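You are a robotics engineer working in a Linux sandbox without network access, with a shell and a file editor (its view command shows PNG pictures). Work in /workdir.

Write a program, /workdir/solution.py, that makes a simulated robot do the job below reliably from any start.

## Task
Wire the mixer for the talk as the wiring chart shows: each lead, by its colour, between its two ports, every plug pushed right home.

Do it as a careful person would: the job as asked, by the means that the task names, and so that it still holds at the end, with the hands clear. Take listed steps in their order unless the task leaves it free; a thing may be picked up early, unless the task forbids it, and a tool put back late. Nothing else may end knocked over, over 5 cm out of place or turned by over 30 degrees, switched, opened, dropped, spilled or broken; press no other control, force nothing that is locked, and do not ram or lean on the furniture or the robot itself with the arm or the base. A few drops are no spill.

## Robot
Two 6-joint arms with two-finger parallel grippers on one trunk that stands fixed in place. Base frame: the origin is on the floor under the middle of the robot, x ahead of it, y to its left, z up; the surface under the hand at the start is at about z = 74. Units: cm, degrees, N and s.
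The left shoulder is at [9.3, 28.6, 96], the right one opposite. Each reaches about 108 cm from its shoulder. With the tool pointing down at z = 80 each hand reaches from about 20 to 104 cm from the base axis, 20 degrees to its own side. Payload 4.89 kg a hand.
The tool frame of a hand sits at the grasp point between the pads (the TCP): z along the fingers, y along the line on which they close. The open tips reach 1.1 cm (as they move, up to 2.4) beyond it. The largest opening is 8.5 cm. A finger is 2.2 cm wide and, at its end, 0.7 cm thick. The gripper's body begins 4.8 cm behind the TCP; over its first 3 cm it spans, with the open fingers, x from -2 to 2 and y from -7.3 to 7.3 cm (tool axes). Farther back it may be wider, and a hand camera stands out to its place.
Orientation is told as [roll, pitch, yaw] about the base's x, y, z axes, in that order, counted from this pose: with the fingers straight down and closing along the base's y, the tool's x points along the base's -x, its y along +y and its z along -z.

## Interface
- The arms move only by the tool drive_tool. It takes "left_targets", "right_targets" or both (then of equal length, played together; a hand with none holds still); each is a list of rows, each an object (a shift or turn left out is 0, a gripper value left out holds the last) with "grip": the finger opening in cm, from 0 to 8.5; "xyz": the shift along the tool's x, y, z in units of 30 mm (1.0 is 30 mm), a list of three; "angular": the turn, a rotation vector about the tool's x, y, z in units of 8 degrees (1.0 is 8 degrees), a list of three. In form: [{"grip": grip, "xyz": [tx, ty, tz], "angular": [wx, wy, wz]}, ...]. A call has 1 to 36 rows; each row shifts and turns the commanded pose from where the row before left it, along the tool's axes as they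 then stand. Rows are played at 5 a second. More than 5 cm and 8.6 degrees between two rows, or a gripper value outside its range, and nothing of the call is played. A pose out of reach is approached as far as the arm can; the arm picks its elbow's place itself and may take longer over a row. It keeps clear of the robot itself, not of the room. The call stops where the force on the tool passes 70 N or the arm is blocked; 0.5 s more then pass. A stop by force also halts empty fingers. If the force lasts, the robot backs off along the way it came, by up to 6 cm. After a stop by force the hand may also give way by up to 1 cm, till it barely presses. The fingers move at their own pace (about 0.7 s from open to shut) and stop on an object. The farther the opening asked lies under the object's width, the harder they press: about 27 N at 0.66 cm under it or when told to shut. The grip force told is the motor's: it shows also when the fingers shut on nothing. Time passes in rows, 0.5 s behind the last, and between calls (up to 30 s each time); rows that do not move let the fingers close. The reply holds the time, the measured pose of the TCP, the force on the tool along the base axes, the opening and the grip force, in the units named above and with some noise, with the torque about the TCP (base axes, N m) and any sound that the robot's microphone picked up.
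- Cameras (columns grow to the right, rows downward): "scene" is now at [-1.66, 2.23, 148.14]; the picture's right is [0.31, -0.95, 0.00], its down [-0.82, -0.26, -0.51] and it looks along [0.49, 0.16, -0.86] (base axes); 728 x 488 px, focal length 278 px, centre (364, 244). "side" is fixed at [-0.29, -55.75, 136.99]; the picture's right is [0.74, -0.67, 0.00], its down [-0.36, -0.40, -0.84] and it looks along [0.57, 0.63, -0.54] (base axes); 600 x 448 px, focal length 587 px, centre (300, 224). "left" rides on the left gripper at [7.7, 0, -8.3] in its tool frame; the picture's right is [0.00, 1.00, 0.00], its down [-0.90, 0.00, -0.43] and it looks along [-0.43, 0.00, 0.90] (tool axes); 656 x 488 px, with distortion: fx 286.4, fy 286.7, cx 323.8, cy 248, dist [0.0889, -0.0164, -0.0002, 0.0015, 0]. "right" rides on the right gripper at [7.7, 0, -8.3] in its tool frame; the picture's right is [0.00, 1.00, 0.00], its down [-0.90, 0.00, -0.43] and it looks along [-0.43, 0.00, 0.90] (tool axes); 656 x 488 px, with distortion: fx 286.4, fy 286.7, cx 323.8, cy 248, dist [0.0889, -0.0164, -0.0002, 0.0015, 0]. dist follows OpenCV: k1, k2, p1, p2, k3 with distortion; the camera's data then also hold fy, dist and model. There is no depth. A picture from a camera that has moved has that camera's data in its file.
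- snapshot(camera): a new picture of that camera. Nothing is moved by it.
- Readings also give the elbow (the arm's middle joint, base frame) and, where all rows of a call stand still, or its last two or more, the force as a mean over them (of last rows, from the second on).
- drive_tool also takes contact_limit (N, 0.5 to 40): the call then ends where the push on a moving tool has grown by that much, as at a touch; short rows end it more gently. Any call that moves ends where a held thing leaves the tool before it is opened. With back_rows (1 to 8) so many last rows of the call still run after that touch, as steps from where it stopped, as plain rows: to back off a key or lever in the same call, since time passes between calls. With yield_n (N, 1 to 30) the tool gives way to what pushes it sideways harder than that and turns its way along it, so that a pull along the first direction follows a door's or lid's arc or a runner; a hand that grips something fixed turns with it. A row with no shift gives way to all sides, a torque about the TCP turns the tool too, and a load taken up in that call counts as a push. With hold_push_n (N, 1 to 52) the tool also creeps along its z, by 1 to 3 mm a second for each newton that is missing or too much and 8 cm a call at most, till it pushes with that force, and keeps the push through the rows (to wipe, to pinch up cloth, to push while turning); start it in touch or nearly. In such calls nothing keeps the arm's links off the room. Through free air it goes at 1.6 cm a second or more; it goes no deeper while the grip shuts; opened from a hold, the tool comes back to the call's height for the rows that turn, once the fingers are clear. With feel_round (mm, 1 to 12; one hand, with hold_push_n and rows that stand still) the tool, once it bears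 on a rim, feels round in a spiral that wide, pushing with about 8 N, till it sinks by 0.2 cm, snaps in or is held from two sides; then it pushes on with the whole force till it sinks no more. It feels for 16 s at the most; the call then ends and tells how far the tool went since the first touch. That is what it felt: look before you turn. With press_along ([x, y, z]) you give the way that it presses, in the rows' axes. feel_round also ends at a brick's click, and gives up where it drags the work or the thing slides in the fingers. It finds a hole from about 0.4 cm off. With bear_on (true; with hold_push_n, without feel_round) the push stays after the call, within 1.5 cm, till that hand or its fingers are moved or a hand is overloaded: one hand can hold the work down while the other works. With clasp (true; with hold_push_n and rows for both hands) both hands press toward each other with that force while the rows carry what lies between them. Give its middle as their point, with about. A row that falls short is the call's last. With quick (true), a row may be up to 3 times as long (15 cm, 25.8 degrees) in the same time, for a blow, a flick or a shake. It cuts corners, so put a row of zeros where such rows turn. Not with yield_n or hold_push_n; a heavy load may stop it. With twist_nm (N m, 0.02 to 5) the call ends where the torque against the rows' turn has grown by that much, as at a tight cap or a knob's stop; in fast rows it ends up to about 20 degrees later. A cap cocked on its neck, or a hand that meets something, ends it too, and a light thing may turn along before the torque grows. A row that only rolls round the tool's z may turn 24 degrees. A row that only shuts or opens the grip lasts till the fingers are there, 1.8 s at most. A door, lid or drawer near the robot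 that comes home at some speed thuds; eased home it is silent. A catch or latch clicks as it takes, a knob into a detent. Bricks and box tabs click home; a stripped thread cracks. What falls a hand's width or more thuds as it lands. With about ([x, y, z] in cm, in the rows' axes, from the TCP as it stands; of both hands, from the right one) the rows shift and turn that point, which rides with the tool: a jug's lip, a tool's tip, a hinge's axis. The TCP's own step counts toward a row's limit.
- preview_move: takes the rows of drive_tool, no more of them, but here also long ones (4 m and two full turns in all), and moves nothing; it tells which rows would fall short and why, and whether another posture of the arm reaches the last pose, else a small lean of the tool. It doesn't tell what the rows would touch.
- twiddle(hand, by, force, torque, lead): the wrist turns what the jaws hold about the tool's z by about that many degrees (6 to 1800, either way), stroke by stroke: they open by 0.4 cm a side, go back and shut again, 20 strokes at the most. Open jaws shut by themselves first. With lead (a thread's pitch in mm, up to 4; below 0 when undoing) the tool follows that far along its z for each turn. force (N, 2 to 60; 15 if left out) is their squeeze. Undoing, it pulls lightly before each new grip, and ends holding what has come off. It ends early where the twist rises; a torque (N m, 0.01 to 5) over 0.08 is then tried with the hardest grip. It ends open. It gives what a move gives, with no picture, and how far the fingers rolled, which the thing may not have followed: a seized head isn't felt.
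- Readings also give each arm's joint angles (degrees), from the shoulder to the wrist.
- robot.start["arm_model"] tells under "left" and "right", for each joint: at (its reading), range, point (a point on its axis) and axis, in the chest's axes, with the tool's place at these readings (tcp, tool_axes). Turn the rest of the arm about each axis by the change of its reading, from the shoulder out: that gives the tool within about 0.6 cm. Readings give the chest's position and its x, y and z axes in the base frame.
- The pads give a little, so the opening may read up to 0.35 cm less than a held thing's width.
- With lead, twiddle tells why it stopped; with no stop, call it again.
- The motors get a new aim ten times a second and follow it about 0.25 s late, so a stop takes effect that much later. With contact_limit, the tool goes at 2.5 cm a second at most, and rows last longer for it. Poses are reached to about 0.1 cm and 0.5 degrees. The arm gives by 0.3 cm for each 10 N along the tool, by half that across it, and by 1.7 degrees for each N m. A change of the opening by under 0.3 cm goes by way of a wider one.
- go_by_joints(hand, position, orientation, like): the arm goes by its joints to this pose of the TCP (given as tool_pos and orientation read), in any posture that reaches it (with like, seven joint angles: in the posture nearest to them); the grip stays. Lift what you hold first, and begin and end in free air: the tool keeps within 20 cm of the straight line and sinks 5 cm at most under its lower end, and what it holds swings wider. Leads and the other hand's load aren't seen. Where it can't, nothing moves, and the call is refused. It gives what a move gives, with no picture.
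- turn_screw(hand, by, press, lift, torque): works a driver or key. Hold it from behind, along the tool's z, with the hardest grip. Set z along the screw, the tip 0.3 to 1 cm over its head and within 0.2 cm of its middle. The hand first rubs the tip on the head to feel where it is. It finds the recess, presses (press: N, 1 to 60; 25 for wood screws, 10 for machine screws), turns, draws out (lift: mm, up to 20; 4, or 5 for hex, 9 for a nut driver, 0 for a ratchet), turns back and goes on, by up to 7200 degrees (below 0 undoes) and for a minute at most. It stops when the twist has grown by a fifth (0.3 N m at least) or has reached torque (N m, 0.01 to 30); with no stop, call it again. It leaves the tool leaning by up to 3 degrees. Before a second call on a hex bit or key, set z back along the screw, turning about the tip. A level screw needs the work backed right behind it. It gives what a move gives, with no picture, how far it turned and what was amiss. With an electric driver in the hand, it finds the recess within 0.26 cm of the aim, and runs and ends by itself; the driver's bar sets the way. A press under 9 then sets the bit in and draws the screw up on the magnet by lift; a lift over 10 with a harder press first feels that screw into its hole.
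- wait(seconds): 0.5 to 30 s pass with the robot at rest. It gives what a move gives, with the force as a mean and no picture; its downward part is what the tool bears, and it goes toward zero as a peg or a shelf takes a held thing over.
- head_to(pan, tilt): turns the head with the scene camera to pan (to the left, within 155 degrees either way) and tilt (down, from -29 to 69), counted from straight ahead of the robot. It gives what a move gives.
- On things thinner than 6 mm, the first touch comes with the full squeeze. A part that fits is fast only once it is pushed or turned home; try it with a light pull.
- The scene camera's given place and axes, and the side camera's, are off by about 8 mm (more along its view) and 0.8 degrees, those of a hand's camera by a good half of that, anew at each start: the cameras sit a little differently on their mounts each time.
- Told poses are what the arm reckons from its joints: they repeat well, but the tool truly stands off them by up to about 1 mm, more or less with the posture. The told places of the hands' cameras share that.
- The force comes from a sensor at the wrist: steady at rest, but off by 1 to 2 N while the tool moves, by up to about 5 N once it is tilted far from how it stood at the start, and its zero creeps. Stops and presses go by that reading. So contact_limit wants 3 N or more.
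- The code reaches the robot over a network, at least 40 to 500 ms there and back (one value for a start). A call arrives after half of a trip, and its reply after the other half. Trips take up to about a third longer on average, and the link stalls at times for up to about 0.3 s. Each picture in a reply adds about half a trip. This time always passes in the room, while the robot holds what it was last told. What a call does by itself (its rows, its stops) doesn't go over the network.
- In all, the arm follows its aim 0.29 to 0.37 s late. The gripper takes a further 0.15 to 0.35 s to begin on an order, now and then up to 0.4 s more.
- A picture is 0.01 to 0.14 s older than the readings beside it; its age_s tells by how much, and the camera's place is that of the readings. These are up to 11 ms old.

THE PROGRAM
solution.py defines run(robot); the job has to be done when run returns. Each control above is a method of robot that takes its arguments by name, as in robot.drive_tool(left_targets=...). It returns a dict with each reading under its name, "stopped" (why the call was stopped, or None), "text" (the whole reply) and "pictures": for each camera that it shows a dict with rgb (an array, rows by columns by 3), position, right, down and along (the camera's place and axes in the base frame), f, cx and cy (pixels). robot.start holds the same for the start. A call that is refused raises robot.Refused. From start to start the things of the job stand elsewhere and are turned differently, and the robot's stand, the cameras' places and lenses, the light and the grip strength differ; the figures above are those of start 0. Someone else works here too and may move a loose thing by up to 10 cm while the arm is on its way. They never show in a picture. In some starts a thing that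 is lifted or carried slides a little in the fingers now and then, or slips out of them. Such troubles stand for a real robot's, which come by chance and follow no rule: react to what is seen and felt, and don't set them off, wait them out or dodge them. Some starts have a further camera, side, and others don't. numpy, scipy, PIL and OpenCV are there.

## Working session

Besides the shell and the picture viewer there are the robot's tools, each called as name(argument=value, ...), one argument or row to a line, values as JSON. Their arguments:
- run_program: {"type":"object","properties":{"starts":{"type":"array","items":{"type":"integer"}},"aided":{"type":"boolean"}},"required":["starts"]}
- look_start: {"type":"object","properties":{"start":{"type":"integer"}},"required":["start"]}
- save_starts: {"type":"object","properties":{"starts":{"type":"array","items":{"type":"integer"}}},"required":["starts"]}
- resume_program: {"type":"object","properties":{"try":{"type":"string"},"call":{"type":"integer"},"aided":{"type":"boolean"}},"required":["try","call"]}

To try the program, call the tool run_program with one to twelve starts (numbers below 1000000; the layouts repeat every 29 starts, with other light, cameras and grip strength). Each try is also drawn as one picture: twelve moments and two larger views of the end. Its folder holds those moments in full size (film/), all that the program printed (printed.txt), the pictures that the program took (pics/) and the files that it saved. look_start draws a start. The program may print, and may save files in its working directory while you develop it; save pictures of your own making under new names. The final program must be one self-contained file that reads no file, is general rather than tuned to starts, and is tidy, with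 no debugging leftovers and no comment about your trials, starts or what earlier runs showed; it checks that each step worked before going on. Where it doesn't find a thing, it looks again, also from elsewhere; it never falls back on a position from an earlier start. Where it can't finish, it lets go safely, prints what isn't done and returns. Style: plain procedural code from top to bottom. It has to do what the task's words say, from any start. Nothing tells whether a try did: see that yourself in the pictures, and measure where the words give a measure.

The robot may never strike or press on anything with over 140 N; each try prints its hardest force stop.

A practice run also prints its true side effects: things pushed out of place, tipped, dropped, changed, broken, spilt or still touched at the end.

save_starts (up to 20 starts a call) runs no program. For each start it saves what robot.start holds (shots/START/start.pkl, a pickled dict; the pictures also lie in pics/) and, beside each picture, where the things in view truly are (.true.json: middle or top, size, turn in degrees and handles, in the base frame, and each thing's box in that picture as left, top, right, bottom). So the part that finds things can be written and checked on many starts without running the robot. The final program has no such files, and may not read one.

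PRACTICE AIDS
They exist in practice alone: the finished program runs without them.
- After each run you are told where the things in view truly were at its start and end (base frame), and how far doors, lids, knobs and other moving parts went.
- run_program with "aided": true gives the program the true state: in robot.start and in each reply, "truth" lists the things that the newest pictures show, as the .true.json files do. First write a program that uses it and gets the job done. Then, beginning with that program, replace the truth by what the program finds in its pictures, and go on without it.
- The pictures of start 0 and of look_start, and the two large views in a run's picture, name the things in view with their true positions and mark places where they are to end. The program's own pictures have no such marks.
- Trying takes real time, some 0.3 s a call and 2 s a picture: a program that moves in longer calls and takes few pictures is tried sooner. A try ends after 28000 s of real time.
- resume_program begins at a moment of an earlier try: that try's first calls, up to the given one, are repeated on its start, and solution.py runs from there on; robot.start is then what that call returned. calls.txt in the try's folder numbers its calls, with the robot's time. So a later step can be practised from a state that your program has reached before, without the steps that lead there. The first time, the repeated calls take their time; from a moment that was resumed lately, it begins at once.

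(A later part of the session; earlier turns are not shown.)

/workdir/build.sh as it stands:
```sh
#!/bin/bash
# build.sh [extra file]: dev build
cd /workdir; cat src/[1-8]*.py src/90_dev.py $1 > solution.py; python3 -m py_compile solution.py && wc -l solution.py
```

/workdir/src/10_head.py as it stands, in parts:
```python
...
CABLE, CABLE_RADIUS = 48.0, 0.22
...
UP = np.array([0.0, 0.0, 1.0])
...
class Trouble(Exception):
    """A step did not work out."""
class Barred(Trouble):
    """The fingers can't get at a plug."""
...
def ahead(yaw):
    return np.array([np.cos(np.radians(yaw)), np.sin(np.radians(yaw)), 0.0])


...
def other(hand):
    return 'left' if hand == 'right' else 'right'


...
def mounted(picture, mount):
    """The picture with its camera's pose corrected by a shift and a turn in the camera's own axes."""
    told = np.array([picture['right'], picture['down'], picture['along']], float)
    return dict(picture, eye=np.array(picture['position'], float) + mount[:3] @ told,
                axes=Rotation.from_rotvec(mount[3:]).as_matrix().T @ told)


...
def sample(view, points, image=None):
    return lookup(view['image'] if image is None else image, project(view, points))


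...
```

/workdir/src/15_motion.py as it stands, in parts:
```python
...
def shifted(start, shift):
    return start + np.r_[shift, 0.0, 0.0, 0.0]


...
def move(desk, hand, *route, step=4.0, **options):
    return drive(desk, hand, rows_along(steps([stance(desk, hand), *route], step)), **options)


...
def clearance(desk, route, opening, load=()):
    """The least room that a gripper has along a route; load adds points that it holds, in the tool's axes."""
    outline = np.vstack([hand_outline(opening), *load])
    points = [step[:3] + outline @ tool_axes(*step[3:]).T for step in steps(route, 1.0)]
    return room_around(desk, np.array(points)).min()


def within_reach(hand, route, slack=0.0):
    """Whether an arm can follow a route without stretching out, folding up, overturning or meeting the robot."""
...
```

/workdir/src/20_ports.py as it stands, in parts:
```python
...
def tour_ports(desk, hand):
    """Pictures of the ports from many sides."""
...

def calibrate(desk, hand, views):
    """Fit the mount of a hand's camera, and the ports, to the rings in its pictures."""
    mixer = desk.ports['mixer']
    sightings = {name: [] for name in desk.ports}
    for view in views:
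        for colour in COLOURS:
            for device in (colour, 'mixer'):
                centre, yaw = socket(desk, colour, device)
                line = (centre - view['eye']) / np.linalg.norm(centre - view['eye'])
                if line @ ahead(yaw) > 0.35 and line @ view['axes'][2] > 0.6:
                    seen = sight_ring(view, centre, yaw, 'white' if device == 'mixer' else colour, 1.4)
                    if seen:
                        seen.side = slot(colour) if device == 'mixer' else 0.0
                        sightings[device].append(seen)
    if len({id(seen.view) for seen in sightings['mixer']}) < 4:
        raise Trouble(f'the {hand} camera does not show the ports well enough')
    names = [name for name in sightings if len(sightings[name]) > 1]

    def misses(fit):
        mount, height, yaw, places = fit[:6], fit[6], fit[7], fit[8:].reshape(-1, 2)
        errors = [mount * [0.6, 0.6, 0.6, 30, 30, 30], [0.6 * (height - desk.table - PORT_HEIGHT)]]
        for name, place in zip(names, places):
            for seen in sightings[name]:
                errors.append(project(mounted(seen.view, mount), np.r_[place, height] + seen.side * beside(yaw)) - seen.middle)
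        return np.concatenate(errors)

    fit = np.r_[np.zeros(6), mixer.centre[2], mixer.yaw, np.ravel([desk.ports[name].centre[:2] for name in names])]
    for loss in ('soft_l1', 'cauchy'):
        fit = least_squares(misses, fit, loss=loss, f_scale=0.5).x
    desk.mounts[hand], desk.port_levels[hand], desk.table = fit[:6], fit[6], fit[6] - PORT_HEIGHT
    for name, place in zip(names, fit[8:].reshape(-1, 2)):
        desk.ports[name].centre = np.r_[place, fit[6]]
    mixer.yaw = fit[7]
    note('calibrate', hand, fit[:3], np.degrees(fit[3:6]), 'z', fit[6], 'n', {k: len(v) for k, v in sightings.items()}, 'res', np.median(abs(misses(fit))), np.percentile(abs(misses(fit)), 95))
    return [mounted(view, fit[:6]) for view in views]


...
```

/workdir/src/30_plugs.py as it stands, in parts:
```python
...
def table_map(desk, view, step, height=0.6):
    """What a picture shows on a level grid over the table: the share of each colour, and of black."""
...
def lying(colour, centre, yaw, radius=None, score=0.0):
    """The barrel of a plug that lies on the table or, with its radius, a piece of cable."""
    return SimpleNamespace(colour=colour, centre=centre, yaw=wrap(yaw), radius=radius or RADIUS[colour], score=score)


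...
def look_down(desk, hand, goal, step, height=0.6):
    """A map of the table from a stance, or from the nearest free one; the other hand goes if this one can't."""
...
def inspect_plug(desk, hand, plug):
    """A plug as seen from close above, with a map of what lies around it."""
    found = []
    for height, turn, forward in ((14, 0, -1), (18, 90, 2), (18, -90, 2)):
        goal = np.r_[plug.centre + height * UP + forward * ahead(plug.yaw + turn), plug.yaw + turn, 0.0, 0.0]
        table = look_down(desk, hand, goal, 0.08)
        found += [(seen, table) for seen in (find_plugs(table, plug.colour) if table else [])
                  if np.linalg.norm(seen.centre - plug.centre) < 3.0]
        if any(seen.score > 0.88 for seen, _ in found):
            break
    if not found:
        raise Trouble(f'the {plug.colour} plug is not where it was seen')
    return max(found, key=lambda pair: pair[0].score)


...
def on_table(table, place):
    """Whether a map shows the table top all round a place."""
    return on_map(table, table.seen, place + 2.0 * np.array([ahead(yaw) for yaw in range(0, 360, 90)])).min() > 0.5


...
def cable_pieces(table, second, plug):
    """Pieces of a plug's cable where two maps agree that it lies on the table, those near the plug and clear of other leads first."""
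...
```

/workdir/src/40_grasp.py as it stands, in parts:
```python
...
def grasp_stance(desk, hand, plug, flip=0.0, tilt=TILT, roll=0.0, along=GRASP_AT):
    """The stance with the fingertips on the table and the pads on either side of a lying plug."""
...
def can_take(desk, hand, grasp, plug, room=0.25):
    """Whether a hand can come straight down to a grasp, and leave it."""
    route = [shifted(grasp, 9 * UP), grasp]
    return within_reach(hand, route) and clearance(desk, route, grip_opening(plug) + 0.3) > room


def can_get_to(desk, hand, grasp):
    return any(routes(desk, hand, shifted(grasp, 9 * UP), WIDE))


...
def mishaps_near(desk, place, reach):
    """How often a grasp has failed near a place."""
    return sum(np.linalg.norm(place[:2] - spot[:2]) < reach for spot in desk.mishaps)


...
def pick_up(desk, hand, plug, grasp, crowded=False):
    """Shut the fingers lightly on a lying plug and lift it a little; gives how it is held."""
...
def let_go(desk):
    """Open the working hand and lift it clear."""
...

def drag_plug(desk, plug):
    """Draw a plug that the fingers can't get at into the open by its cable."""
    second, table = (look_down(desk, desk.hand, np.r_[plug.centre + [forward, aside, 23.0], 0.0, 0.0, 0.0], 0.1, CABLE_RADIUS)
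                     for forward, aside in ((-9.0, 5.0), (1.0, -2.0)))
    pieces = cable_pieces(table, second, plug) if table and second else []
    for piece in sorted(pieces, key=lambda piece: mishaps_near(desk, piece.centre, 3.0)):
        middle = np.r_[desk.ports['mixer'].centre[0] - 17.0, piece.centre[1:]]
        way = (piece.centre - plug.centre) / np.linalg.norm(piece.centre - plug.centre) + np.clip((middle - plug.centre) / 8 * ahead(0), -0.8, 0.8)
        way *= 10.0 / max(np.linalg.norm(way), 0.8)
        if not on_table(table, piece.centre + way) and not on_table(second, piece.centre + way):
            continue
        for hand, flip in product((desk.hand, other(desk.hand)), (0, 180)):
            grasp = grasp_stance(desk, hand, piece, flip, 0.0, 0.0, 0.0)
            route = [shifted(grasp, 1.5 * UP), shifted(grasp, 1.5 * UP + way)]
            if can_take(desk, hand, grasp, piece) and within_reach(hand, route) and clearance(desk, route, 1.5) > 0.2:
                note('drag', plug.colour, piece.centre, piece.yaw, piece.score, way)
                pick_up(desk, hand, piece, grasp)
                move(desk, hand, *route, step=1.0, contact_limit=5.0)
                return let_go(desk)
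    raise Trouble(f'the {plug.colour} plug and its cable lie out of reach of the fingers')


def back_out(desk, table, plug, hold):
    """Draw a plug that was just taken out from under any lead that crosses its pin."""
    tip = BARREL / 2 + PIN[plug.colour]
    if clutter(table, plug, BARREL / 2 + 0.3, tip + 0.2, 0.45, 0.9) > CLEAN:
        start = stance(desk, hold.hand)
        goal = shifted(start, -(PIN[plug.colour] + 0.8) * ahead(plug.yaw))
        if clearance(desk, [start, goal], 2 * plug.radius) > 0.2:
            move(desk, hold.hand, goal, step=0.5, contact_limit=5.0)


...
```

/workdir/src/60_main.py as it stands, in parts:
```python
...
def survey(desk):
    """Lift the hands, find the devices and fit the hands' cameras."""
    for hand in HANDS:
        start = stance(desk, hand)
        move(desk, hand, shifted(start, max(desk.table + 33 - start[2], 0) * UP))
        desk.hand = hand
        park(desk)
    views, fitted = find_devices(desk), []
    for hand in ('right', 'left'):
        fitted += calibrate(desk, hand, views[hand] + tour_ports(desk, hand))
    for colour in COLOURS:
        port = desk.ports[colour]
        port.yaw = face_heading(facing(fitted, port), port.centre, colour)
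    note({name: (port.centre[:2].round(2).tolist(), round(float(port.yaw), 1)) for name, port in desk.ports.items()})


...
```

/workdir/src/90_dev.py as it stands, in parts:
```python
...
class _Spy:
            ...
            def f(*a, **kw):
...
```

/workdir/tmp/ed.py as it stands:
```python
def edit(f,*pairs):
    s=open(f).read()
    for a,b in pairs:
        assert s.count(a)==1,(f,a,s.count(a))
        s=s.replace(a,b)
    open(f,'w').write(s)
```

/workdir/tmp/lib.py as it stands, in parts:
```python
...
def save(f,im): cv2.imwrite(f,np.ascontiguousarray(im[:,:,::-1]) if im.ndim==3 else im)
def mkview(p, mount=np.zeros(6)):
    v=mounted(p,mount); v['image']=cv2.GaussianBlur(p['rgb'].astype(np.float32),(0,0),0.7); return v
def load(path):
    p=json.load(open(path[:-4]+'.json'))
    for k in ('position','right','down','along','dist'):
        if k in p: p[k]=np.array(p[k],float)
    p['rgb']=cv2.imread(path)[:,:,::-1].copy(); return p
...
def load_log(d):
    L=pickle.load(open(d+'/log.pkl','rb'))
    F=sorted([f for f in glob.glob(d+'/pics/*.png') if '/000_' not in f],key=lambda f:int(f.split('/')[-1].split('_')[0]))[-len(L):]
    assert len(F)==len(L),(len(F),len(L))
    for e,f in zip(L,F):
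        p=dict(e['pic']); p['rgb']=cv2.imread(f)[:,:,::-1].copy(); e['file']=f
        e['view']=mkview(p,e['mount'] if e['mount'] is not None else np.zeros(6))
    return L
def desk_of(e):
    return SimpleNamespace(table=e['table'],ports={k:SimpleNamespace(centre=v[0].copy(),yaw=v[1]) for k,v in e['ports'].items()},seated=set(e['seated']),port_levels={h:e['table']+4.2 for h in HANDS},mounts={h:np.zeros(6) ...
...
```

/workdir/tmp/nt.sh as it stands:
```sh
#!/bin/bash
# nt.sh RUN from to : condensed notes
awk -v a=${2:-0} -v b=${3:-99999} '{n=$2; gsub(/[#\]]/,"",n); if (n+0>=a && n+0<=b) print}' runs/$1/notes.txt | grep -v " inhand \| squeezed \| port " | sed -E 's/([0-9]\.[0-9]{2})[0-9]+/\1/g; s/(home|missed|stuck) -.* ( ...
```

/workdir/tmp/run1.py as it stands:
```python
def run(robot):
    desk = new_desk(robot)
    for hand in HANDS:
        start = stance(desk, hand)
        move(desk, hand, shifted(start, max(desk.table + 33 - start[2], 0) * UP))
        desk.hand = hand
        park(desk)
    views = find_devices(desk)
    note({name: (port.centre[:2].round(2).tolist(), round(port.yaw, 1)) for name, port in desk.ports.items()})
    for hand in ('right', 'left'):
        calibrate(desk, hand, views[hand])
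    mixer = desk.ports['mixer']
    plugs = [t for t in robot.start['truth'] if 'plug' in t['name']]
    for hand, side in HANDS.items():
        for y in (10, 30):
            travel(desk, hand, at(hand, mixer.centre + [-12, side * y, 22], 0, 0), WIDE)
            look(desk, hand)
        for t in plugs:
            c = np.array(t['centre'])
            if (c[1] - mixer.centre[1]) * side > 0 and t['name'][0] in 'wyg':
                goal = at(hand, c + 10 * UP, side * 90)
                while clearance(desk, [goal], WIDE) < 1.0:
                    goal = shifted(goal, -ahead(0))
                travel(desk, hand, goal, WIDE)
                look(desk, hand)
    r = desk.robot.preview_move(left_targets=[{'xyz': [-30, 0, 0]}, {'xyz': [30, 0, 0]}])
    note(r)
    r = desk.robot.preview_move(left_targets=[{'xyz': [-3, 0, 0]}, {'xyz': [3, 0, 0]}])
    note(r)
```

View /workdir/tmp/a.png

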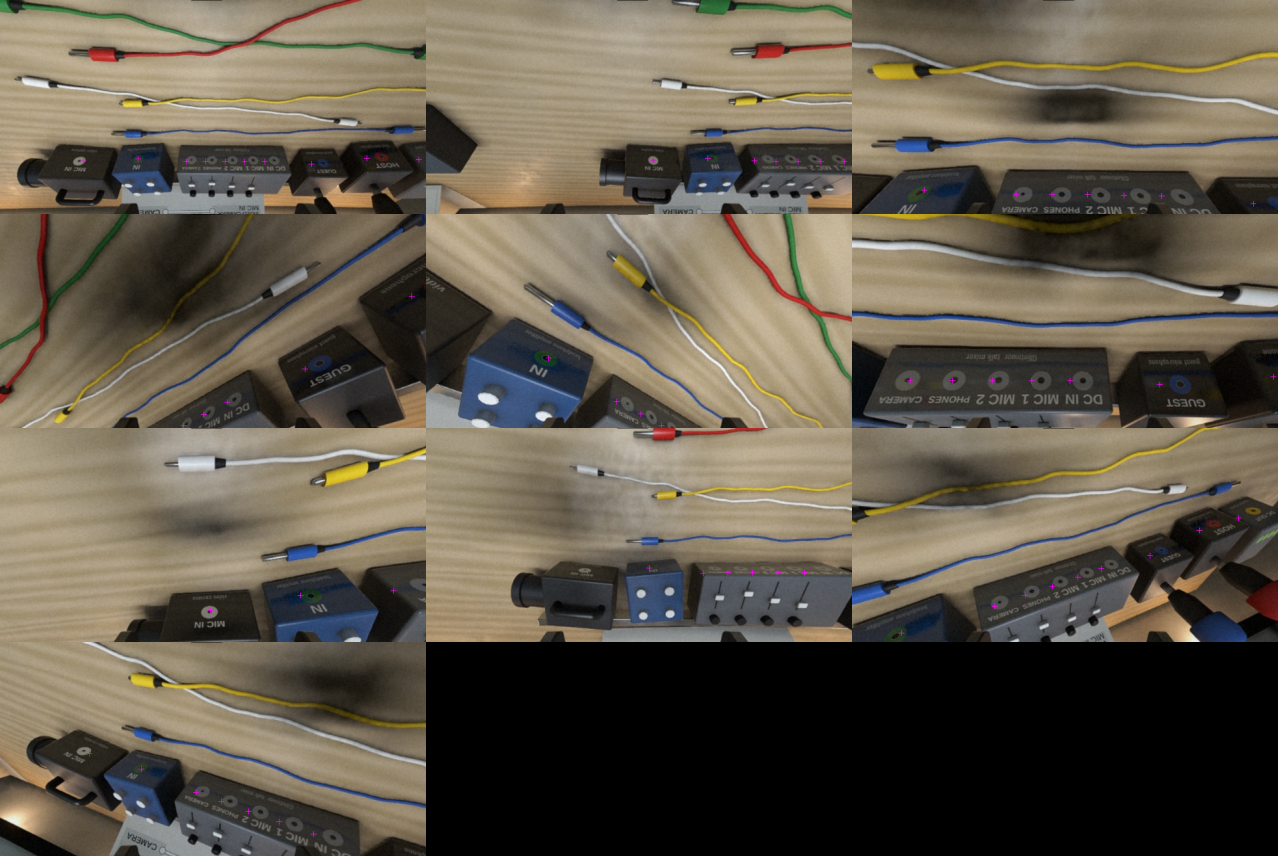

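```bash
cd /workdir && python3 - <<'E'
exec(open('tmp/ed.py').read())
edit('src/20_ports.py',
('''def calibrate(desk, hand, views):
    """Fit the mount of a hand's camera, and the ports, to the rings in its pictures."""
''','''def fit_camera(desk, hand, views):
    """Fit the mount of a hand's camera, and the ports, to the rings in its pictures; gives how many pixels most miss by."""
'''),
("""        raise Trouble(f'the {hand} camera does not show the ports well enough')
    names""","""        return np.inf
    names"""),
("""    for loss in ('soft_l1', 'cauchy'):
        fit = least_squares(misses, fit, loss=loss, f_scale=0.5).x
""","""    for loss, scale in (('soft_l1', 5.0), ('soft_l1', 0.5), ('cauchy', 0.5)):
        fit = least_squares(misses, fit, loss=loss, f_scale=scale, x_scale='jac').x
"""),
("""    return [mounted(view, fit[:6]) for view in views]
""","""    return np.percentile(abs(misses(fit)), 85)


def calibrate(desk, hand, views):
    \"\"\"Take pictures of the ports and fit a hand's camera to them until it fits well; gives the corrected pictures.\"\"\"
    for _ in range(3):
        views = views + tour_ports(desk, hand)
        for _ in range(2):
            miss = fit_camera(desk, hand, views)
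            views = [mounted(view, desk.mounts[hand]) for view in views]
        if miss < 1.0:
            return views
    raise Trouble(f'the {hand} camera does not show the ports well enough')
"""))
edit('src/60_main.py',("calibrate(desk, hand, views[hand] + tour_ports(desk, hand))","calibrate(desk, hand, views[hand])"))
E
cat > tmp/t5.py <<'E'
exec(open('tmp/lib.py').read())
import re
def note(*a): pass
for d in sorted(glob.glob('runs/031_*'))+sorted(glob.glob('runs/020_*'))+sorted(glob.glob('runs/019_*'))[:4]:
    notes=open(d+'/notes.txt').read().split('\n')
    N=int(re.search(r'#(\d+)',notes[1])[1])
    L=pickle.load(open(d+'/log.pkl','rb'))
    F=sorted([f for f in glob.glob(d+'/pics/*.png') if '/000_' not in f],key=lambda f:int(f.split('/')[-1].split('_')[0]))[-len(L):]
    L=[(e,f) for e,f in zip(L,F) if e['n']<=N]
    e=[e for e,f in L if e['ports'].get('mixer') and len(e['ports'])==6][0]
    desk=desk_of(e)
    for i,hand in enumerate(('right','left')):
        views=[mkview(dict(x['pic'],rgb=cv2.imread(f)[:,:,::-1].copy())) for x,f in L if x['cam']==hand]
        out=[]; t=time.time()
        for _ in range(2):
            miss=fit_camera(desk,hand,views); views=[mounted(v,desk.mounts[hand]) for v in views]
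            out.append(f"{miss:.2f} {desk.mounts[hand][:3].round(2).tolist()} {desk.port_levels[hand]:.2f}")
        print(d[5:],hand[0],' | '.join(out),' was',re.search(r'(\[[^\]]*\]) \[.* (z [\d.]+)',notes[i].split('calibrate')[1]).groups(),f'{time.time()-t:.0f}s',flush=True)
E
python3 tmp/t5.py
```

```text
031_start245 r 0.28 [-0.34, 0.07, 0.65] 78.34 | 0.28 [-0.34, 0.07, 0.65] 78.34  was ('[-0.34, 0.07, 0.65]', 'z 78.34') 3s
031_start245 l 0.35 [0.1, 0.21, -0.07] 78.26 | 0.36 [0.1, 0.21, -0.08] 78.26  was ('[0.1, 0.21, -0.07]', 'z 78.26') 4s
031_start253 r 0.22 [-0.06, -0.56, 1.06] 78.43 | 0.22 [-0.06, -0.56, 1.06] 78.43  was ('[-0.06, -0.56, 1.06]', 'z 78.43') 3s
031_start253 l 0.15 [-0.1, 0.06, 0.57] 78.23 | 0.16 [-0.1, 0.06, 0.57] 78.23  was ('[-0.1, 0.06, 0.56]', 'z 78.23') 3s
031_start259 r 4.97 [-1.55, 0.13, 0.86] 78.56 | 0.44 [-0.11, -0.16, 1.31] 78.33  was ('[-1.55, 0.13, 0.86]', 'z 78.56') 3s
031_start259 l 0.30 [0.73, -0.22, 0.28] 78.21 | 0.33 [0.72, -0.21, 0.27] 78.21  was ('[0.72, -0.21, 0.28]', 'z 78.21') 3s
020_start216 r 0.28 [-0.26, -0.18, -0.37] 78.40 | 0.31 [-0.26, -0.19, -0.38] 78.39  was ('[-0.26, -0.18, -0.37]', 'z 78.4') 3s
020_start216 l 0.33 [0.31, 0.09, -0.31] 78.26 | 0.33 [0.31, 0.11, -0.3] 78.26  was ('[0.31, 0.09, -0.31]', 'z 78.26') 3s
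020_start223 r 0.31 [0.38, -0.08, 1.26] 78.37 | 0.31 [0.39, -0.08, 1.26] 78.37  was ('[0.38, -0.08, 1.26]', 'z 78.37') 3s
020_start223 l 0.28 [-0.2, -0.23, -0.56] 78.18 | 0.31 [-0.19, -0.23, -0.56] 78.18  was ('[-0.19, -0.23, -0.56]', 'z 78.18') 3s
020_start224 r 0.31 [-0.46, 0.26, -0.21] 78.40 | 0.31 [-0.46, 0.26, -0.21] 78.41  was ('[-0.46, 0.26, -0.21]', 'z 78.4') 3s
020_start224 l 0.29 [-0.01, 0.49, 0.16] 78.22 | 0.30 [-0.0, 0.49, 0.16] 78.22  was ('[-0.01, 0.49, 0.16]', 'z 78.22') 3s
020_start225 r 0.37 [0.14, 0.33, -0.72] 78.32 | 0.40 [0.16, 0.31, -0.72] 78.31  was ('[0.14, 0.33, -0.72]', 'z 78.32') 3s
020_start225 l 0.25 [0.11, -0.56, -0.82] 78.16 | 0.24 [0.11, -0.56, -0.82] 78.16  was ('[0.11, -0.57, -0.82]', 'z 78.16') 4s
020_start226 r 0.41 [0.27, -0.28, 0.41] 78.23 | 0.41 [0.27, -0.28, 0.41] 78.23  was ('[0.27, -0.28, 0.41]', 'z 78.23') 3s
020_start226 l 0.55 [-0.09, 0.12, -0.07] 78.13 | 0.52 [-0.08, 0.12, -0.07] 78.13  was ('[-0.09, 0.12, -0.07]', 'z 78.13') 4s
020_start227 r 0.22 [0.82, -0.07, 0.19] 78.36 | 0.22 [0.83, -0.08, 0.19] 78.35  was ('[0.82, -0.07, 0.19]', 'z 78.36') 3s
020_start227 l 0.19 [0.32, -0.08, -0.44] 78.18 | 0.19 [0.32, -0.08, -0.44] 78.18  was ('[0.32, -0.08, -0.44]', 'z 78.18') 3s
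020_start228 r 0.28 [-0.0, 0.09, -1.23] 78.38 | 0.32 [-0.01, 0.08, -1.23] 78.37  was ('[-0.0, 0.09, -1.23]', 'z 78.38') 3s
020_start228 l 0.28 [0.46, 0.38, -0.43] 78.21 | 0.27 [0.46, 0.38, -0.43] 78.21  was ('[0.46, 0.38, -0.43]', 'z 78.21') 4s
020_start229 r 0.23 [0.02, -0.35, 0.54] 78.32 | 0.23 [0.02, -0.35, 0.54] 78.32  was ('[0.02, -0.35, 0.54]', 'z 78.32') 4s
020_start229 l 0.37 [0.3, 0.41, -0.23] 78.23 | 0.34 [0.31, 0.41, -0.23] 78.23  was ('[0.3, 0.41, -0.23]', 'z 78.23') 4s
020_start230 r 0.35 [-0.53, -0.07, -0.14] 78.36 | 0.43 [-0.53, -0.09, -0.15] 78.37  was ('[-0.53, -0.07, -0.14]', 'z 78.36') 3s
020_start230 l 0.45 [-0.25, 0.54, 0.26] 78.17 | 0.46 [-0.26, 0.54, 0.26] 78.17  was ('[-0.26, 0.54, 0.27]', 'z 78.17') 4s
020_start231 r 0.23 [-0.42, 0.04, 0.83] 78.33 | 0.23 [-0.43, 0.04, 0.83] 78.34  was ('[-0.42, 0.04, 0.83]', 'z 78.33') 4s
020_start231 l 0.20 [-0.13, 0.15, -0.76] 78.17 | 0.19 [-0.13, 0.14, -0.76] 78.17  was ('[-0.13, 0.15, -0.76]', 'z 78.17') 3s
019_start101 r 0.33 [0.05, 0.39, 0.45] 78.32 | 0.33 [0.05, 0.39, 0.45] 78.32  was ('[0.05, 0.39, 0.45]', 'z 78.32') 3s
019_start101 l 0.14 [-0.17, 0.08, 1.02] 78.25 | 0.17 [-0.17, 0.08, 1.02] 78.26  was ('[-0.17, 0.08, 1.02]', 'z 78.25') 3s
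019_start102 r 0.34 [0.04, -0.57, -0.34] 78.39 | 0.33 [0.04, -0.57, -0.35] 78.39  was ('[0.04, -0.57, -0.34]', 'z 78.39') 4s
019_start102 l 0.25 [0.01, 0.3, 0.01] 78.28 | 0.24 [0.01, 0.3, 0.0] 78.28  was ('[0.01, 0.3, 0.0]', 'z 78.28') 4s
019_start103 r 0.15 [0.22, 0.01, 0.6] 78.34 | 0.15 [0.22, 0.01, 0.6] 78.34  was ('[0.22, 0.01, 0.6]', 'z 78.34') 3s
019_start103 l 0.22 [0.31, 0.01, -0.29] 78.24 | 0.22 [0.31, 0.01, -0.29] 78.24  was ('[0.31, 0.01, -0.29]', 'z 78.24') 3s
019_start104 r 0.28 [0.1, -0.24, -0.05] 78.36 | 0.26 [0.1, -0.24, -0.05] 78.36  was ('[0.1, -0.24, -0.05]', 'z 78.36') 4s
019_start104 l 0.34 [0.27, 0.13, 0.37] 78.27 | 0.33 [0.28, 0.13, 0.37] 78.27  was ('[0.28, 0.13, 0.37]', 'z 78.27') 3s
```

```bash
cd /workdir && bash tmp/nt.sh 031_start253 | grep -i "white\|green" | head -48 | cut -c1-200
```

```text
[74s #43] calibrate right [-0.06, -0.56, 1.06] [-0.44, 0.3, 0.03] z 78.43 n {'mixer': 39, 'yellow': 0, 'red': 2, 'blue': 4, 'green': 6, 'white': 3} res 0.08 0.33
[110s #69] calibrate left [-0.1, 0.06, 0.56] [0.14, -0.09, 0.22] z 78.23 n {'mixer': 38, 'yellow': 3, 'red': 5, 'blue': 6, 'green': 5, 'white': 1} res 0.07 0.23
[110s #69] {'mixer': ([50.81, -2.64], -1.4), 'yellow': ([50.07, 38.5], 14.5), 'red': ([50.19, 26.82], 6.5), 'blue': ([48.14, 15.48], 6.0), 'green': ([49.82, -21.81], -5.5), 'white': ([49.35, -36.51], 
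[122s #75] search green [([35.8, -16.8], -93, 1.19), ([35.1, 35.3], 88, 1.09)]
[122s #75] search white [([26.9, -28.6], -102, 1.1), ([36.2, 19.7], 112, 1.05)]
[888s #476] search green [([36.2, -16.1], -105, 1.19), ([35.3, 35.5], 87, 1.1)]
[892s #479] search white [([26.9, -28.9], -111, 1.21), ([35.1, 20.6], 120, 0.98)]
[892s #479] search green [([36.2, -16.1], -105, 1.19), ([35.3, 35.5], 87, 1.1)]
[899s #482] inspect green [36.1, -16.42, 74.63] -105.0 1.20 clean True 0.0
[915s #490] pick green right [36.29, -15.72, 76.67, -105.0, 15.0, 0.0] above -0.03 gap 0.03 width 1.41 F [-0.4, 1.3, -0.1] 9.8 hold [-0.08, 0.0, 2.09]
[1000s #521] green green (0.0, 0.0) home .. -0.12:9(-0,6) 0.02 SNAP 11
[1046s #550] search white [([21.2, -40.5], -159, 1.17), ([35.7, 4.6], 98, 1.06)]
[1046s #550] TROUBLE white white the white plug is not where it was seen
[1085s #575] search white [([21.1, -40.5], -159, 1.2), ([35.6, 4.4], 98, 1.06)]
[1085s #575] TROUBLE white white the white plug is not where it was seen
[1124s #600] search white [([21.1, -40.5], -159, 1.17), ([35.7, 4.6], 96, 1.05)]
[1124s #600] TROUBLE white white the white plug is not where it was seen
[1163s #625] search white [([21.1, -40.6], -159, 1.2), ([35.6, 4.6], 98, 1.07)]
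[1163s #625] TROUBLE white white the white plug is not where it was seen
[1202s #650] search white [([21.1, -40.5], -159, 1.18), ([35.6, 4.5], 98, 1.07)]
[1202s #650] TROUBLE white white the white plug is not where it was seen
[1240s #675] search white [([21.1, -40.6], -159, 1.18), ([35.6, 4.5], 98, 1.07)]
[1240s #675] TROUBLE white white the white plug is not where it was seen
[1250s #681] search green [([36.3, -16.4], 99, 1.17)]
[1261s #686] inspect green [36.43, -16.15, 74.63] 100.5 1.17 clean False 0.83
[1261s #686] shift green [36.43, -16.15, 74.63] 100.5 to [40.86, -15.33, 74.63] 100.5
[1277s #694] pick green right [36.47, -16.35, 76.47, 100.5, 0.0, 0.0] above 0.38 gap 0.44 width 1.41 F [-0.4, 0.9, 0.2] 9.2 hold [-0.19, 0.0, 2.14]
[1301s #705] inspect green [41.03, -14.48, 74.63] 76.5 1.20 clean True 0.0
[1317s #713] pick green right [40.86, -15.18, 76.67, 76.5, 15.0, 0.0] above 0.02 gap 0.08 width 1.41 F [-0.3, 0.7, 0.5] 10.5 hold [-0.21, -0.0, 2.16]
[1364s #742] green mixer (0.0, 0.0) home .. -0.08:9(-2,7) 0.01 SNAP 12
[1378s #750] check green green True 1
[1378s #750] check green mixer True 1
[1425s #780] search white [([20.5, -41.3], -135, 1.16), ([35.6, 5.9], 106, 1.03)]
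[1425s #780] search white [([20.5, -41.3], -135, 1.16), ([35.6, 5.9], 106, 1.03)]
[1425s #780] TROUBLE white white the white plug is not where it was seen
[1465s #805] search white [([20.5, -41.3], -135, 1.15), ([35.6, 5.9], 108, 1.04)]
[1465s #805] TROUBLE white white the white plug is not where it was seen
[1505s #830] search white [([20.6, -41.2], -135, 1.16), ([35.6, 5.9], 108, 1.04)]
[1505s #830] TROUBLE white white the white plug is not where it was seen
[1544s #855] search white [([20.5, -41.2], -135, 1.17), ([35.7, 5.7], 110, 1.02)]
[1544s #855] TROUBLE white white the white plug is not where it was seen
[1585s #880] search white [([20.7, -41.2], -135, 1.17), ([35.6, 5.9], 108, 1.04)]
[1585s #880] TROUBLE white white the white plug is not where it was seen
[1624s #905] search white [([20.6, -41.2], -135, 1.16), ([35.6, 5.9], 106, 1.02)]
[1624s #905] TROUBLE white white the white plug is not where it was seen
[1662s #930] search white [([20.5, -41.2], -135, 1.16), ([35.6, 5.9], 106, 1.02)]
[1675s #935] inspect white [35.69, 5.94, 74.63] 108.0 1.0 clean False 0.64
[1675s #935] shift white [35.69, 5.94, 74.63] 108.0 to [34.23, 0.73, 74.63] 108.0
```

```bash
cd /workdir && python3 - <<'E'
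exec(open('tmp/ed.py').read())
edit('src/20_ports.py',("""        for _ in range(2):
            miss = fit""","""        for _ in range(3):
            miss = fit"""))
edit('src/30_plugs.py',("""        raise Trouble(f'the {plug.colour} plug is not where it was seen')""","""        raise Barred(f'the {plug.colour} plug is not to be seen from close by')"""))
s=open('src/40_grasp.py').read()
a=s.index('def drag_plug'); b=s.index('def back_out')
s=s[:a]+'''def drag_plug(desk, plug):
    """Draw a plug that the fingers can't get at into the open by its cable, the further the nearer it lies to the robot."""
    outward = max(40.0 - plug.centre[0], 0.0)
    second, table = (look_down(desk, desk.hand, np.r_[plug.centre + [outward + forward, aside, 23.0], 0.0, 0.0, 0.0], 0.1, CABLE_RADIUS)
                     for forward, aside in ((-9.0, 5.0), (1.0, -2.0)))
    pieces = cable_pieces(table, second, plug) if table and second else []
    inward = np.clip((desk.ports['mixer'].centre[0] - 17.0 - plug.centre[0]) / 8, -0.8, 0.8) * ahead(0)
    for piece in sorted(pieces, key=lambda piece: mishaps_near(desk, piece.centre, 3.0)):
        way = (piece.centre - plug.centre) / np.linalg.norm(piece.centre - plug.centre) + inward
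        way *= (10.0 + 0.4 * outward) / max(np.linalg.norm(way), 0.8)
        if not on_table(table, piece.centre + way) and not on_table(second, piece.centre + way):
            continue
        for hand, flip in product((desk.hand, other(desk.hand)), (0, 180)):
            grasp = grasp_stance(desk, hand, piece, flip, 0.0, 0.0, 0.0)
            route = [shifted(grasp, 1.5 * UP), shifted(grasp, 1.5 * UP + way)]
            if (can_take(desk, hand, grasp, piece) and within_reach(hand, route) and clearance(desk, route, 1.5) > 0.2
                    and can_get_to(desk, hand, grasp)):
                note('drag', plug.colour, piece.centre, piece.yaw, piece.score, way)
                pick_up(desk, hand, piece, grasp)
                move(desk, hand, *route, step=1.0, contact_limit=5.0)
                return let_go(desk)
    raise Trouble(f'the {plug.colour} plug and its cable lie out of reach of the fingers')


'''+s[b:]
open('src/40_grasp.py','w').write(s)
E
python3 tmp/resume.py 031_start253 550 "desk.drawn={'green'}; wire_side(desk,-1,False); check_ports(desk)" && ./build.sh tmp/r1.py; grep -c . runs/031_start253/calls.txt; sed -n 545,552p runs/031_start253/calls.txt
```

```text
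550 left {('red', 'mixer'), ('blue', 'mixer'), ('yellow', 'mixer'), ('blue', 'blue'), ('red', 'red'), ('green', 'green'), ('yellow', 'yellow')}
1536 solution.py
1227
545 1034.8 s preview_move
546 1038.4 s drive_tool
547 1038.8 s snapshot
548 1039.7 s preview_move
549 1045.9 s drive_tool
550 1046.3 s snapshot
551 1047.6 s preview_move
552 1051.4 s drive_tool
```

resume_program(
  try="031_start253",
  call=550,
)

```text
start 253: the program ran to its end; ended at 1451 s after 247 calls; force stops 0; side effects: none; picture: runs/032_start253/film.png
truly, at the start (base frame, cm): yellow lead middle [44.8, 10.5, 74.3]; yellow plug middle [44.7, 36.8, 74.6], turned 18.0 degrees; yellow plug middle [43.7, -15.8, 74.6], turned -3.0 degrees; red lead middle [33.1, -12.3, 74.3]; red plug middle [28.8, 14.8, 74.7], turned 0.0 degrees; red plug middle [37.2, -39.4, 74.7], turned -134.0 degrees; blue lead middle [42.0, -5.1, 74.3]; blue plug middle [40.2, 22.1, 74.7], turned -148.0 degrees; blue plug middle [41.0, -32.4, 74.7], turned -11.0 degrees; green lead middle [35.5, 9.1, 74.3]; green plug middle [35.1, 36.3, 74.7], turned -172.0 degrees; green plug middle [35.7, -18.1, 74.7], turned -2.0 degrees; white lead middle [35.9, -4.7, 74.4]; white plug middle [36.0, 20.0, 74.6], turned 22.0 degrees; white plug middle [26.8, -28.9, 74.6], turned 169.0 degrees; guest microphone middle [53.1, 16.0, 84.6], turned -84.0 degrees
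truly, at the end (base frame, cm): yellow lead middle [37.8, 20.9, 76.0]; yellow plug middle [48.5, 38.1, 78.3], turned 72.0 degrees; yellow plug middle [49.4, 6.4, 78.3], turned -94.0 degrees; red lead middle [36.2, 13.7, 75.8]; red plug middle [49.6, 26.8, 78.3], turned -57.0 degrees; red plug middle [50.3, 1.9, 78.3], turned -165.0 degrees; blue lead middle [35.4, 2.8, 75.6]; blue plug middle [47.5, 15.4, 78.3], turned 51.0 degrees; blue plug middle [50.2, -2.6, 78.3], turned -168.0 degrees; green lead middle [35.2, -14.3, 75.7]; green plug middle [50.1, -7.1, 78.3], turned -157.0 degrees; green plug middle [49.4, -21.8, 78.3], turned 169.0 degrees; white lead middle [33.5, -19.0, 74.6]; white plug middle [35.5, 6.1, 74.6], turned 17.0 degrees; white plug middle [20.4, -41.3, 74.6], turned 135.0 degrees; host microphone middle [55.2, 27.5, 84.6], turned -83.0 degrees
white lead: the white plug is not to be seen from close by
white lead: the white plug and its cable lie out of reach of the fingers
white lead: the white plug is not to be seen from close by
white lead: the white plug and its cable lie out of reach of the fingers
white lead: the white plug is not to be seen from close by
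white lead: the white plug and its cable lie out of reach of the fingers
seated 8
```

```bash
cd /workdir; bash tmp/nt.sh 032_start253 | grep -v " check " | head -48 | cut -c1-200
```

```text
[1084s #575] search white [([21.1, -40.5], -159, 1.17), ([35.6, 4.5], 98, 1.06)]
[1084s #575] search white [([21.1, -40.5], -159, 1.17), ([35.6, 4.5], 98, 1.06)]
[1084s #575] TROUBLE white white the white plug is not to be seen from close by
[1125s #600] search white [([21.1, -40.5], -159, 1.2), ([35.6, 4.5], 96, 1.06)]
[1138s #608] TROUBLE white white the white plug and its cable lie out of reach of the fingers
[1172s #631] search white [([21.0, -40.6], -159, 1.17), ([35.8, 4.7], 98, 1.05)]
[1172s #631] TROUBLE white white the white plug is not to be seen from close by
[1211s #656] search white [([21.1, -40.5], -159, 1.18), ([35.6, 4.5], 98, 1.09)]
[1224s #664] TROUBLE white white the white plug and its cable lie out of reach of the fingers
[1260s #687] search white [([21.1, -40.5], -158, 1.2), ([35.8, 4.7], 98, 1.09)]
[1260s #687] TROUBLE white white the white plug is not to be seen from close by
[1302s #712] search white [([21.1, -40.5], -159, 1.19), ([35.7, 4.5], 98, 1.07)]
[1314s #720] TROUBLE white white the white plug and its cable lie out of reach of the fingers
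[1318s #723] search green [([36.5, -16.4], 100, 1.21)]
[1323s #726] inspect green [36.37, -16.09, 74.63] 100.5 1.17 clean False 0.89
[1323s #726] shift green [36.37, -16.09, 74.63] 100.5 to [40.8, -15.27, 74.63] 100.5
[1340s #734] pick green right [36.41, -16.29, 76.47, 100.5, 0.0, 0.0] above 0.35 gap 0.44 width 1.41 F [-0.8, 1.2, -0.1] 9.3 hold [-0.18, 0.0, 2.2]
[1363s #745] inspect green [41.03, -14.43, 74.63] 76.5 1.17 clean True 0.0
[1380s #753] pick green right [40.86, -15.13, 76.67, 76.5, 15.0, 0.0] above -0.0 gap 0.06 width 1.41 F [0.0, 1.0, 0.2] 10.3 hold [-0.21, 0.0, 2.17]
[1428s #783] green mixer (0.0, 0.0) home .. -0.00:9(1,6) 0.15 SNAP 13
```

```bash
cd /workdir && cat > tmp/t6.py <<'E'
exec(open('tmp/lib.py').read())
L=load_log('runs/032_start253')
print([(e['n'],e['cam'][0],np.round(e['reading'][e['cam']+'_tool_pos']).tolist()) for e in L if e['n']<=610])
es=[e for e in L if 600<e['n']<=608]
desk=desk_of(es[-1]); desk.hand=es[-1]['cam']
second,table=[table_map(desk,e['view'],0.1,CABLE_RADIUS) for e in es[-2:]]
plug=lying('white',np.r_[21.1,-40.5,74.6],-159)
pieces=cable_pieces(table,second,plug)
for p in pieces[:30]: print(p.centre.round(1),round(p.yaw),round(p.score,1))
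ims=[]
for t,e in zip((second,table),es[-2:]):
    im=sample(e['view'],t.grid).astype(np.uint8); im[~t.seen]//=2; im[t.shares['white']>0.5]=(255,0,255)
    ims.append(cv2.resize(im[::-1,::-1],(560,560)))
save('tmp/a.png',np.hstack(ims))
E
python3 tmp/t6.py
```

```text
[(553, 'l', [37.0, 20.0, 102.0]), (556, 'l', [41.0, -25.0, 102.0]), (559, 'l', [37.0, -2.0, 102.0]), (564, 'r', [37.0, -51.0, 102.0]), (569, 'l', [37.0, 42.0, 102.0]), (572, 'l', [43.0, 27.0, 102.0]), (575, 'l', [43.0, -32.0, 102.0]), (578, 'l', [37.0, 19.0, 102.0]), (581, 'l', [41.0, -24.0, 102.0]), (584, 'l', [37.0, -3.0, 102.0]), (589, 'r', [37.0, -51.0, 102.0]), (594, 'l', [37.0, 42.0, 102.0]), (597, 'l', [43.0, 27.0, 102.0]), (600, 'l', [43.0, -33.0, 102.0]), (605, 'r', [31.0, -36.0, 98.0]), (608, 'r', [41.0, -43.0, 98.0])]
[ 28.3 -37.4  74.3] 30 -7.9
[ 29.5 -36.7  74.3] 36 -9.3
[ 30.6 -35.9  74.3] 43 -10.6
[ 31.6 -34.7  74.3] 51 -12.0
[ 33.3 -32.6  74.3] 52 -14.6
[ 34.3 -31.2  74.3] 58 -16.9
[ 37.2 -22.8  74.3] 77 -24.0
[ 36.8 -24.1  74.3] 75 -27.3
[ 35.  -29.9  74.3] 65 -28.3
[ 37.5 -21.   74.3] 82 -28.8
[ 36.6 -25.3  74.3] 76 -29.8
[ 36.3 -26.4  74.3] 71 -38.0
[ 35.5 -28.6  74.3] 68 -40.2
[ 37.7 -19.1  74.3] 88 -44.9
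[ 37.7 -18.   74.3] 88 -61.5
[ 37.9 -15.   74.3] 86 -69.7
[ 37.8 -16.4  74.3] 86 -87.9
```

View /workdir/tmp/a.png

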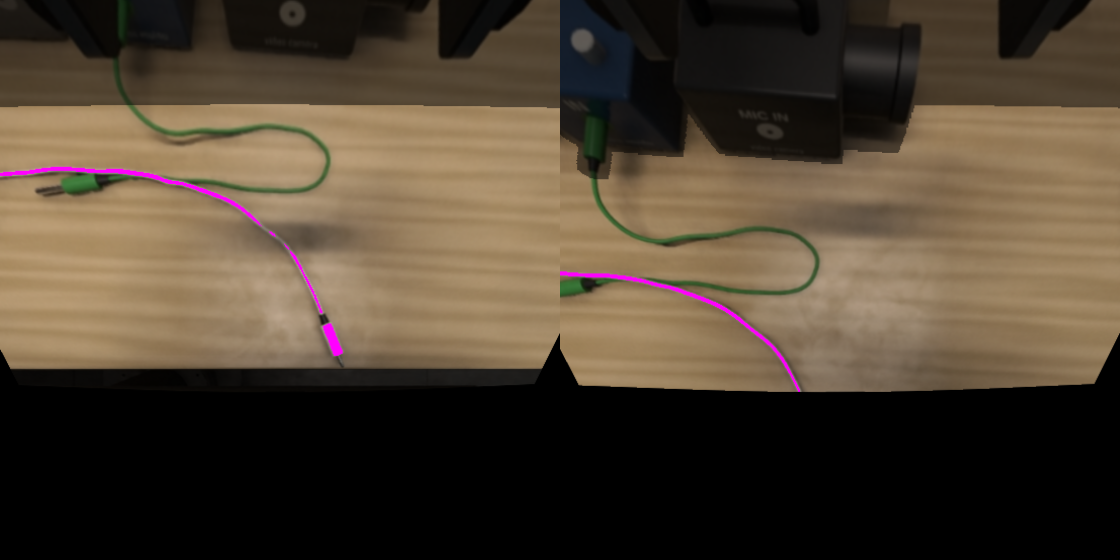

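```bash
cd /workdir && python3 - <<'E'
s=open('src/40_grasp.py').read()
a=s.index('    for piece in sorted(pieces, key=lambda piece: mishaps_near'); b=s.index("    raise Trouble(f'the {plug.colour} plug and its cable")
s=s[:a]+'''    pieces.sort(key=lambda piece: mishaps_near(desk, piece.centre, 3.0))
    for piece, hand, flip in product(pieces, (desk.hand, other(desk.hand)), (0, 180)):
        grasp = grasp_stance(desk, hand, piece, flip, 0.0, 0.0, 0.0)
        if not can_take(desk, hand, grasp, piece) or not can_get_to(desk, hand, grasp):
            continue
        x, y, _ = (piece.centre - plug.centre) / np.linalg.norm(piece.centre - plug.centre) + inward
        for length, turn in product((10.0 + 0.4 * outward, 8.0), (0, 20, -20, 40, -40, 60, -60)):
            way = length * ahead(np.degrees(np.arctan2(y, x)) + turn)
            route = [shifted(grasp, 1.5 * UP), shifted(grasp, 1.5 * UP + way)]
            end = piece.centre + way
            if (way @ (piece.centre - plug.centre) > 0 and (on_table(table, end) or on_table(second, end))
                    and within_reach(hand, route) and clearance(desk, route, 1.5) > 0.2):
                note('drag', plug.colour, piece.centre, piece.yaw, piece.score, way)
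                pick_up(desk, hand, piece, grasp)
                move(desk, hand, *route, step=1.0, contact_limit=5.0)
                return let_go(desk)
'''+s[b:]
open('src/40_grasp.py','w').write(s)
E
cat >> tmp/t6.py <<'E'
it=iter((second,table))
look_down=lambda *a: next(it)
def pick_up(*a): print('pick',a[1],a[3]); raise SystemExit
desk.mishaps=[]; desk.reading=es[-1]['reading']
t=time.time()
try: drag_plug(desk,plug)
finally: print(time.time()-t)
E
python3 tmp/t6.py | tail -3; ./build.sh tmp/r1.py
```

```text
pick right [ 33.32289948 -32.55712405  76.47312718  51.64115906   0.
   0.        ]
0.16486740112304688
1538 solution.py
```

resume_program(
  try="031_start253",
  call=550,
)

```text
start 253: the program ran to its end; ended at 1664 s after 305 calls; force stops 0; side effects: none; picture: runs/033_start253/film.png
truly, at the start (base frame, cm): yellow lead middle [44.8, 10.5, 74.3]; yellow plug middle [44.7, 36.8, 74.6], turned 18.0 degrees; yellow plug middle [43.7, -15.8, 74.6], turned -3.0 degrees; red lead middle [33.1, -12.3, 74.3]; red plug middle [28.8, 14.8, 74.7], turned 0.0 degrees; red plug middle [37.2, -39.4, 74.7], turned -134.0 degrees; blue lead middle [42.0, -5.1, 74.3]; blue plug middle [40.2, 22.1, 74.7], turned -148.0 degrees; blue plug middle [41.0, -32.4, 74.7], turned -11.0 degrees; green lead middle [35.5, 9.1, 74.3]; green plug middle [35.1, 36.3, 74.7], turned -172.0 degrees; green plug middle [35.7, -18.1, 74.7], turned -2.0 degrees; white lead middle [35.9, -4.7, 74.4]; white plug middle [36.0, 20.0, 74.6], turned 22.0 degrees; white plug middle [26.8, -28.9, 74.6], turned 169.0 degrees; guest microphone middle [53.1, 16.0, 84.6], turned -84.0 degrees
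truly, at the end (base frame, cm): yellow lead middle [37.8, 20.9, 76.0]; yellow plug middle [48.5, 38.1, 78.3], turned 72.0 degrees; yellow plug middle [49.4, 6.4, 78.3], turned -96.0 degrees; red lead middle [36.2, 13.7, 75.8]; red plug middle [49.6, 26.8, 78.3], turned -57.0 degrees; red plug middle [50.3, 1.9, 78.3], turned -165.0 degrees; blue lead middle [35.4, 2.8, 75.6]; blue plug middle [47.5, 15.4, 78.3], turned 51.0 degrees; blue plug middle [50.2, -2.6, 78.3], turned -173.0 degrees; green lead middle [35.1, -14.6, 75.8]; green plug middle [50.1, -7.1, 78.3], turned 34.0 degrees; green plug middle [49.4, -21.8, 78.3], turned -176.0 degrees; white lead middle [36.8, -25.4, 75.9]; white plug middle [49.2, -11.6, 78.3], turned 82.0 degrees; white plug middle [47.8, -36.5, 78.3], turned -95.0 degrees; guest microphone middle [53.1, 16.0, 84.6], turned -84.0 degrees
white lead: the white plug is not to be seen from close by
seated 10
```

```bash
cd /workdir; bash tmp/nt.sh 033_start253 | grep -v " check " | head -48 | cut -c1-200
```

```text
[1085s #575] search white [([21.2, -40.5], -159, 1.17), ([35.7, 4.5], 98, 1.07)]
[1085s #575] search white [([21.2, -40.5], -159, 1.17), ([35.7, 4.5], 98, 1.07)]
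[1085s #575] TROUBLE white white the white plug is not to be seen from close by
[1125s #600] search white [([21.0, -40.6], -159, 1.16), ([35.7, 4.5], 96, 1.09)]
[1138s #608] drag white [33.14, -32.74, 74.25] 50.83 -14.47 [9.26, 14.98, 0.0]
[1156s #616] pick white right [33.14, -32.74, 76.47, 50.83, 0.0, 0.0] above -0.0 gap 0.06 width 0.33 F [-0.3, 1.4, 0.2] 38.4 hold [0.0, -0.0, 2.23]
[1186s #630] search white [([29.3, -26.1], -165, 1.17), ([34.6, 4.6], 98, 1.06)]
[1198s #635] inspect white [28.97, -26.15, 74.63] -165.0 1.11 clean True 0.0
[1198s #635] shift white [28.97, -26.15, 74.63] -165.0 to [27.81, -21.8, 74.63] -140.0
[1222s #645] pick white right [29.12, -25.92, 76.6, 15.0, 0.0, -5.0] above -0.05 gap 0.01 width 1.17 F [-0.8, 1.7, 0.2] 11.2 hold [0.26, -0.0, 2.07]
[1250s #656] inspect white [27.25, -21.93, 74.63] -166.5 1.17 clean True 0.0
[1250s #656] shift white [27.25, -21.93, 74.63] -166.5 to [24.04, -14.99, 74.63] -166.5
[1270s #664] pick white right [27.45, -21.89, 76.47, 13.5, 0.0, 0.0] above -0.02 gap 0.04 width 1.11 F [-0.8, 0.9, -0.5] 11.3 hold [0.32, -0.0, 1.95]
[1311s #679] inspect white [24.28, -15.05, 74.63] 174.0 1.13 clean True 0.0
[1333s #687] pick white right [25.03, -15.13, 76.67, 174.0, 15.0, 0.0] above 0.02 gap 0.08 width 1.11 F [-0.1, 0.9, 0.0] 10.5 hold [-0.17, -0.0, 2.29]
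[1373s #692] drawn out [24.97, -64.81, 92.2, -89.92, 14.8, 0.29] None [24.98, -64.75, 92.07, -90.17, 14.6, 0.1]
[1404s #703] white white (0.0, 0.0) missed .. -1.43:8(-1,2)[-0.04,-0.03]
[1424s #719] white white (0.0, 0.22) home .. -0.38:9(0,7) -0.18 SNAP 10
[1446s #733] search white [([38.5, -22.8], 62, 1.2)]
[1450s #736] inspect white [38.56, -22.4, 74.63] 61.5 1.22 clean True 0.0
[1468s #744] pick white right [38.2, -23.07, 76.67, 61.5, 15.0, 0.0] above 0.01 gap 0.07 width 1.17 F [-0.1, 1.3, 0.2] 12.0 hold [-0.12, -0.0, 2.24]
[1512s #770] white mixer (0.0, 0.0) home .. 0.03:11(-2,5) 0.13 SNAP 14
[1535s #785] search green [([36.1, -16.5], 69, 1.14)]
[1540s #788] inspect green [36.09, -15.86, 74.63] 63.0 0.92 clean False 0.18
[1540s #788] shift green [36.09, -15.86, 74.63] 63.0 to [33.42, -14.49, 74.63] 63.0
[1556s #796] pick green right [36.0, -16.03, 76.47, 63.0, 0.0, 0.0] above 0.36 gap 0.44 width 1.41 F [-0.3, 1.1, 0.1] 11.3 hold [-0.18, -0.0, 2.22]
[1579s #807] inspect green [33.43, -14.64, 74.63] 64.5 1.16 clean True 0.0
[1595s #815] pick green right [33.12, -15.29, 76.67, 64.5, 15.0, 0.0] above -0.01 gap 0.05 width 1.41 F [0.0, 0.8, 0.0] 10.2 hold [-0.14, 0.0, 2.11]
[1644s #844] green mixer (0.0, 0.0) home .. -0.18:10(1,7) -0.01 SNAP 11
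```

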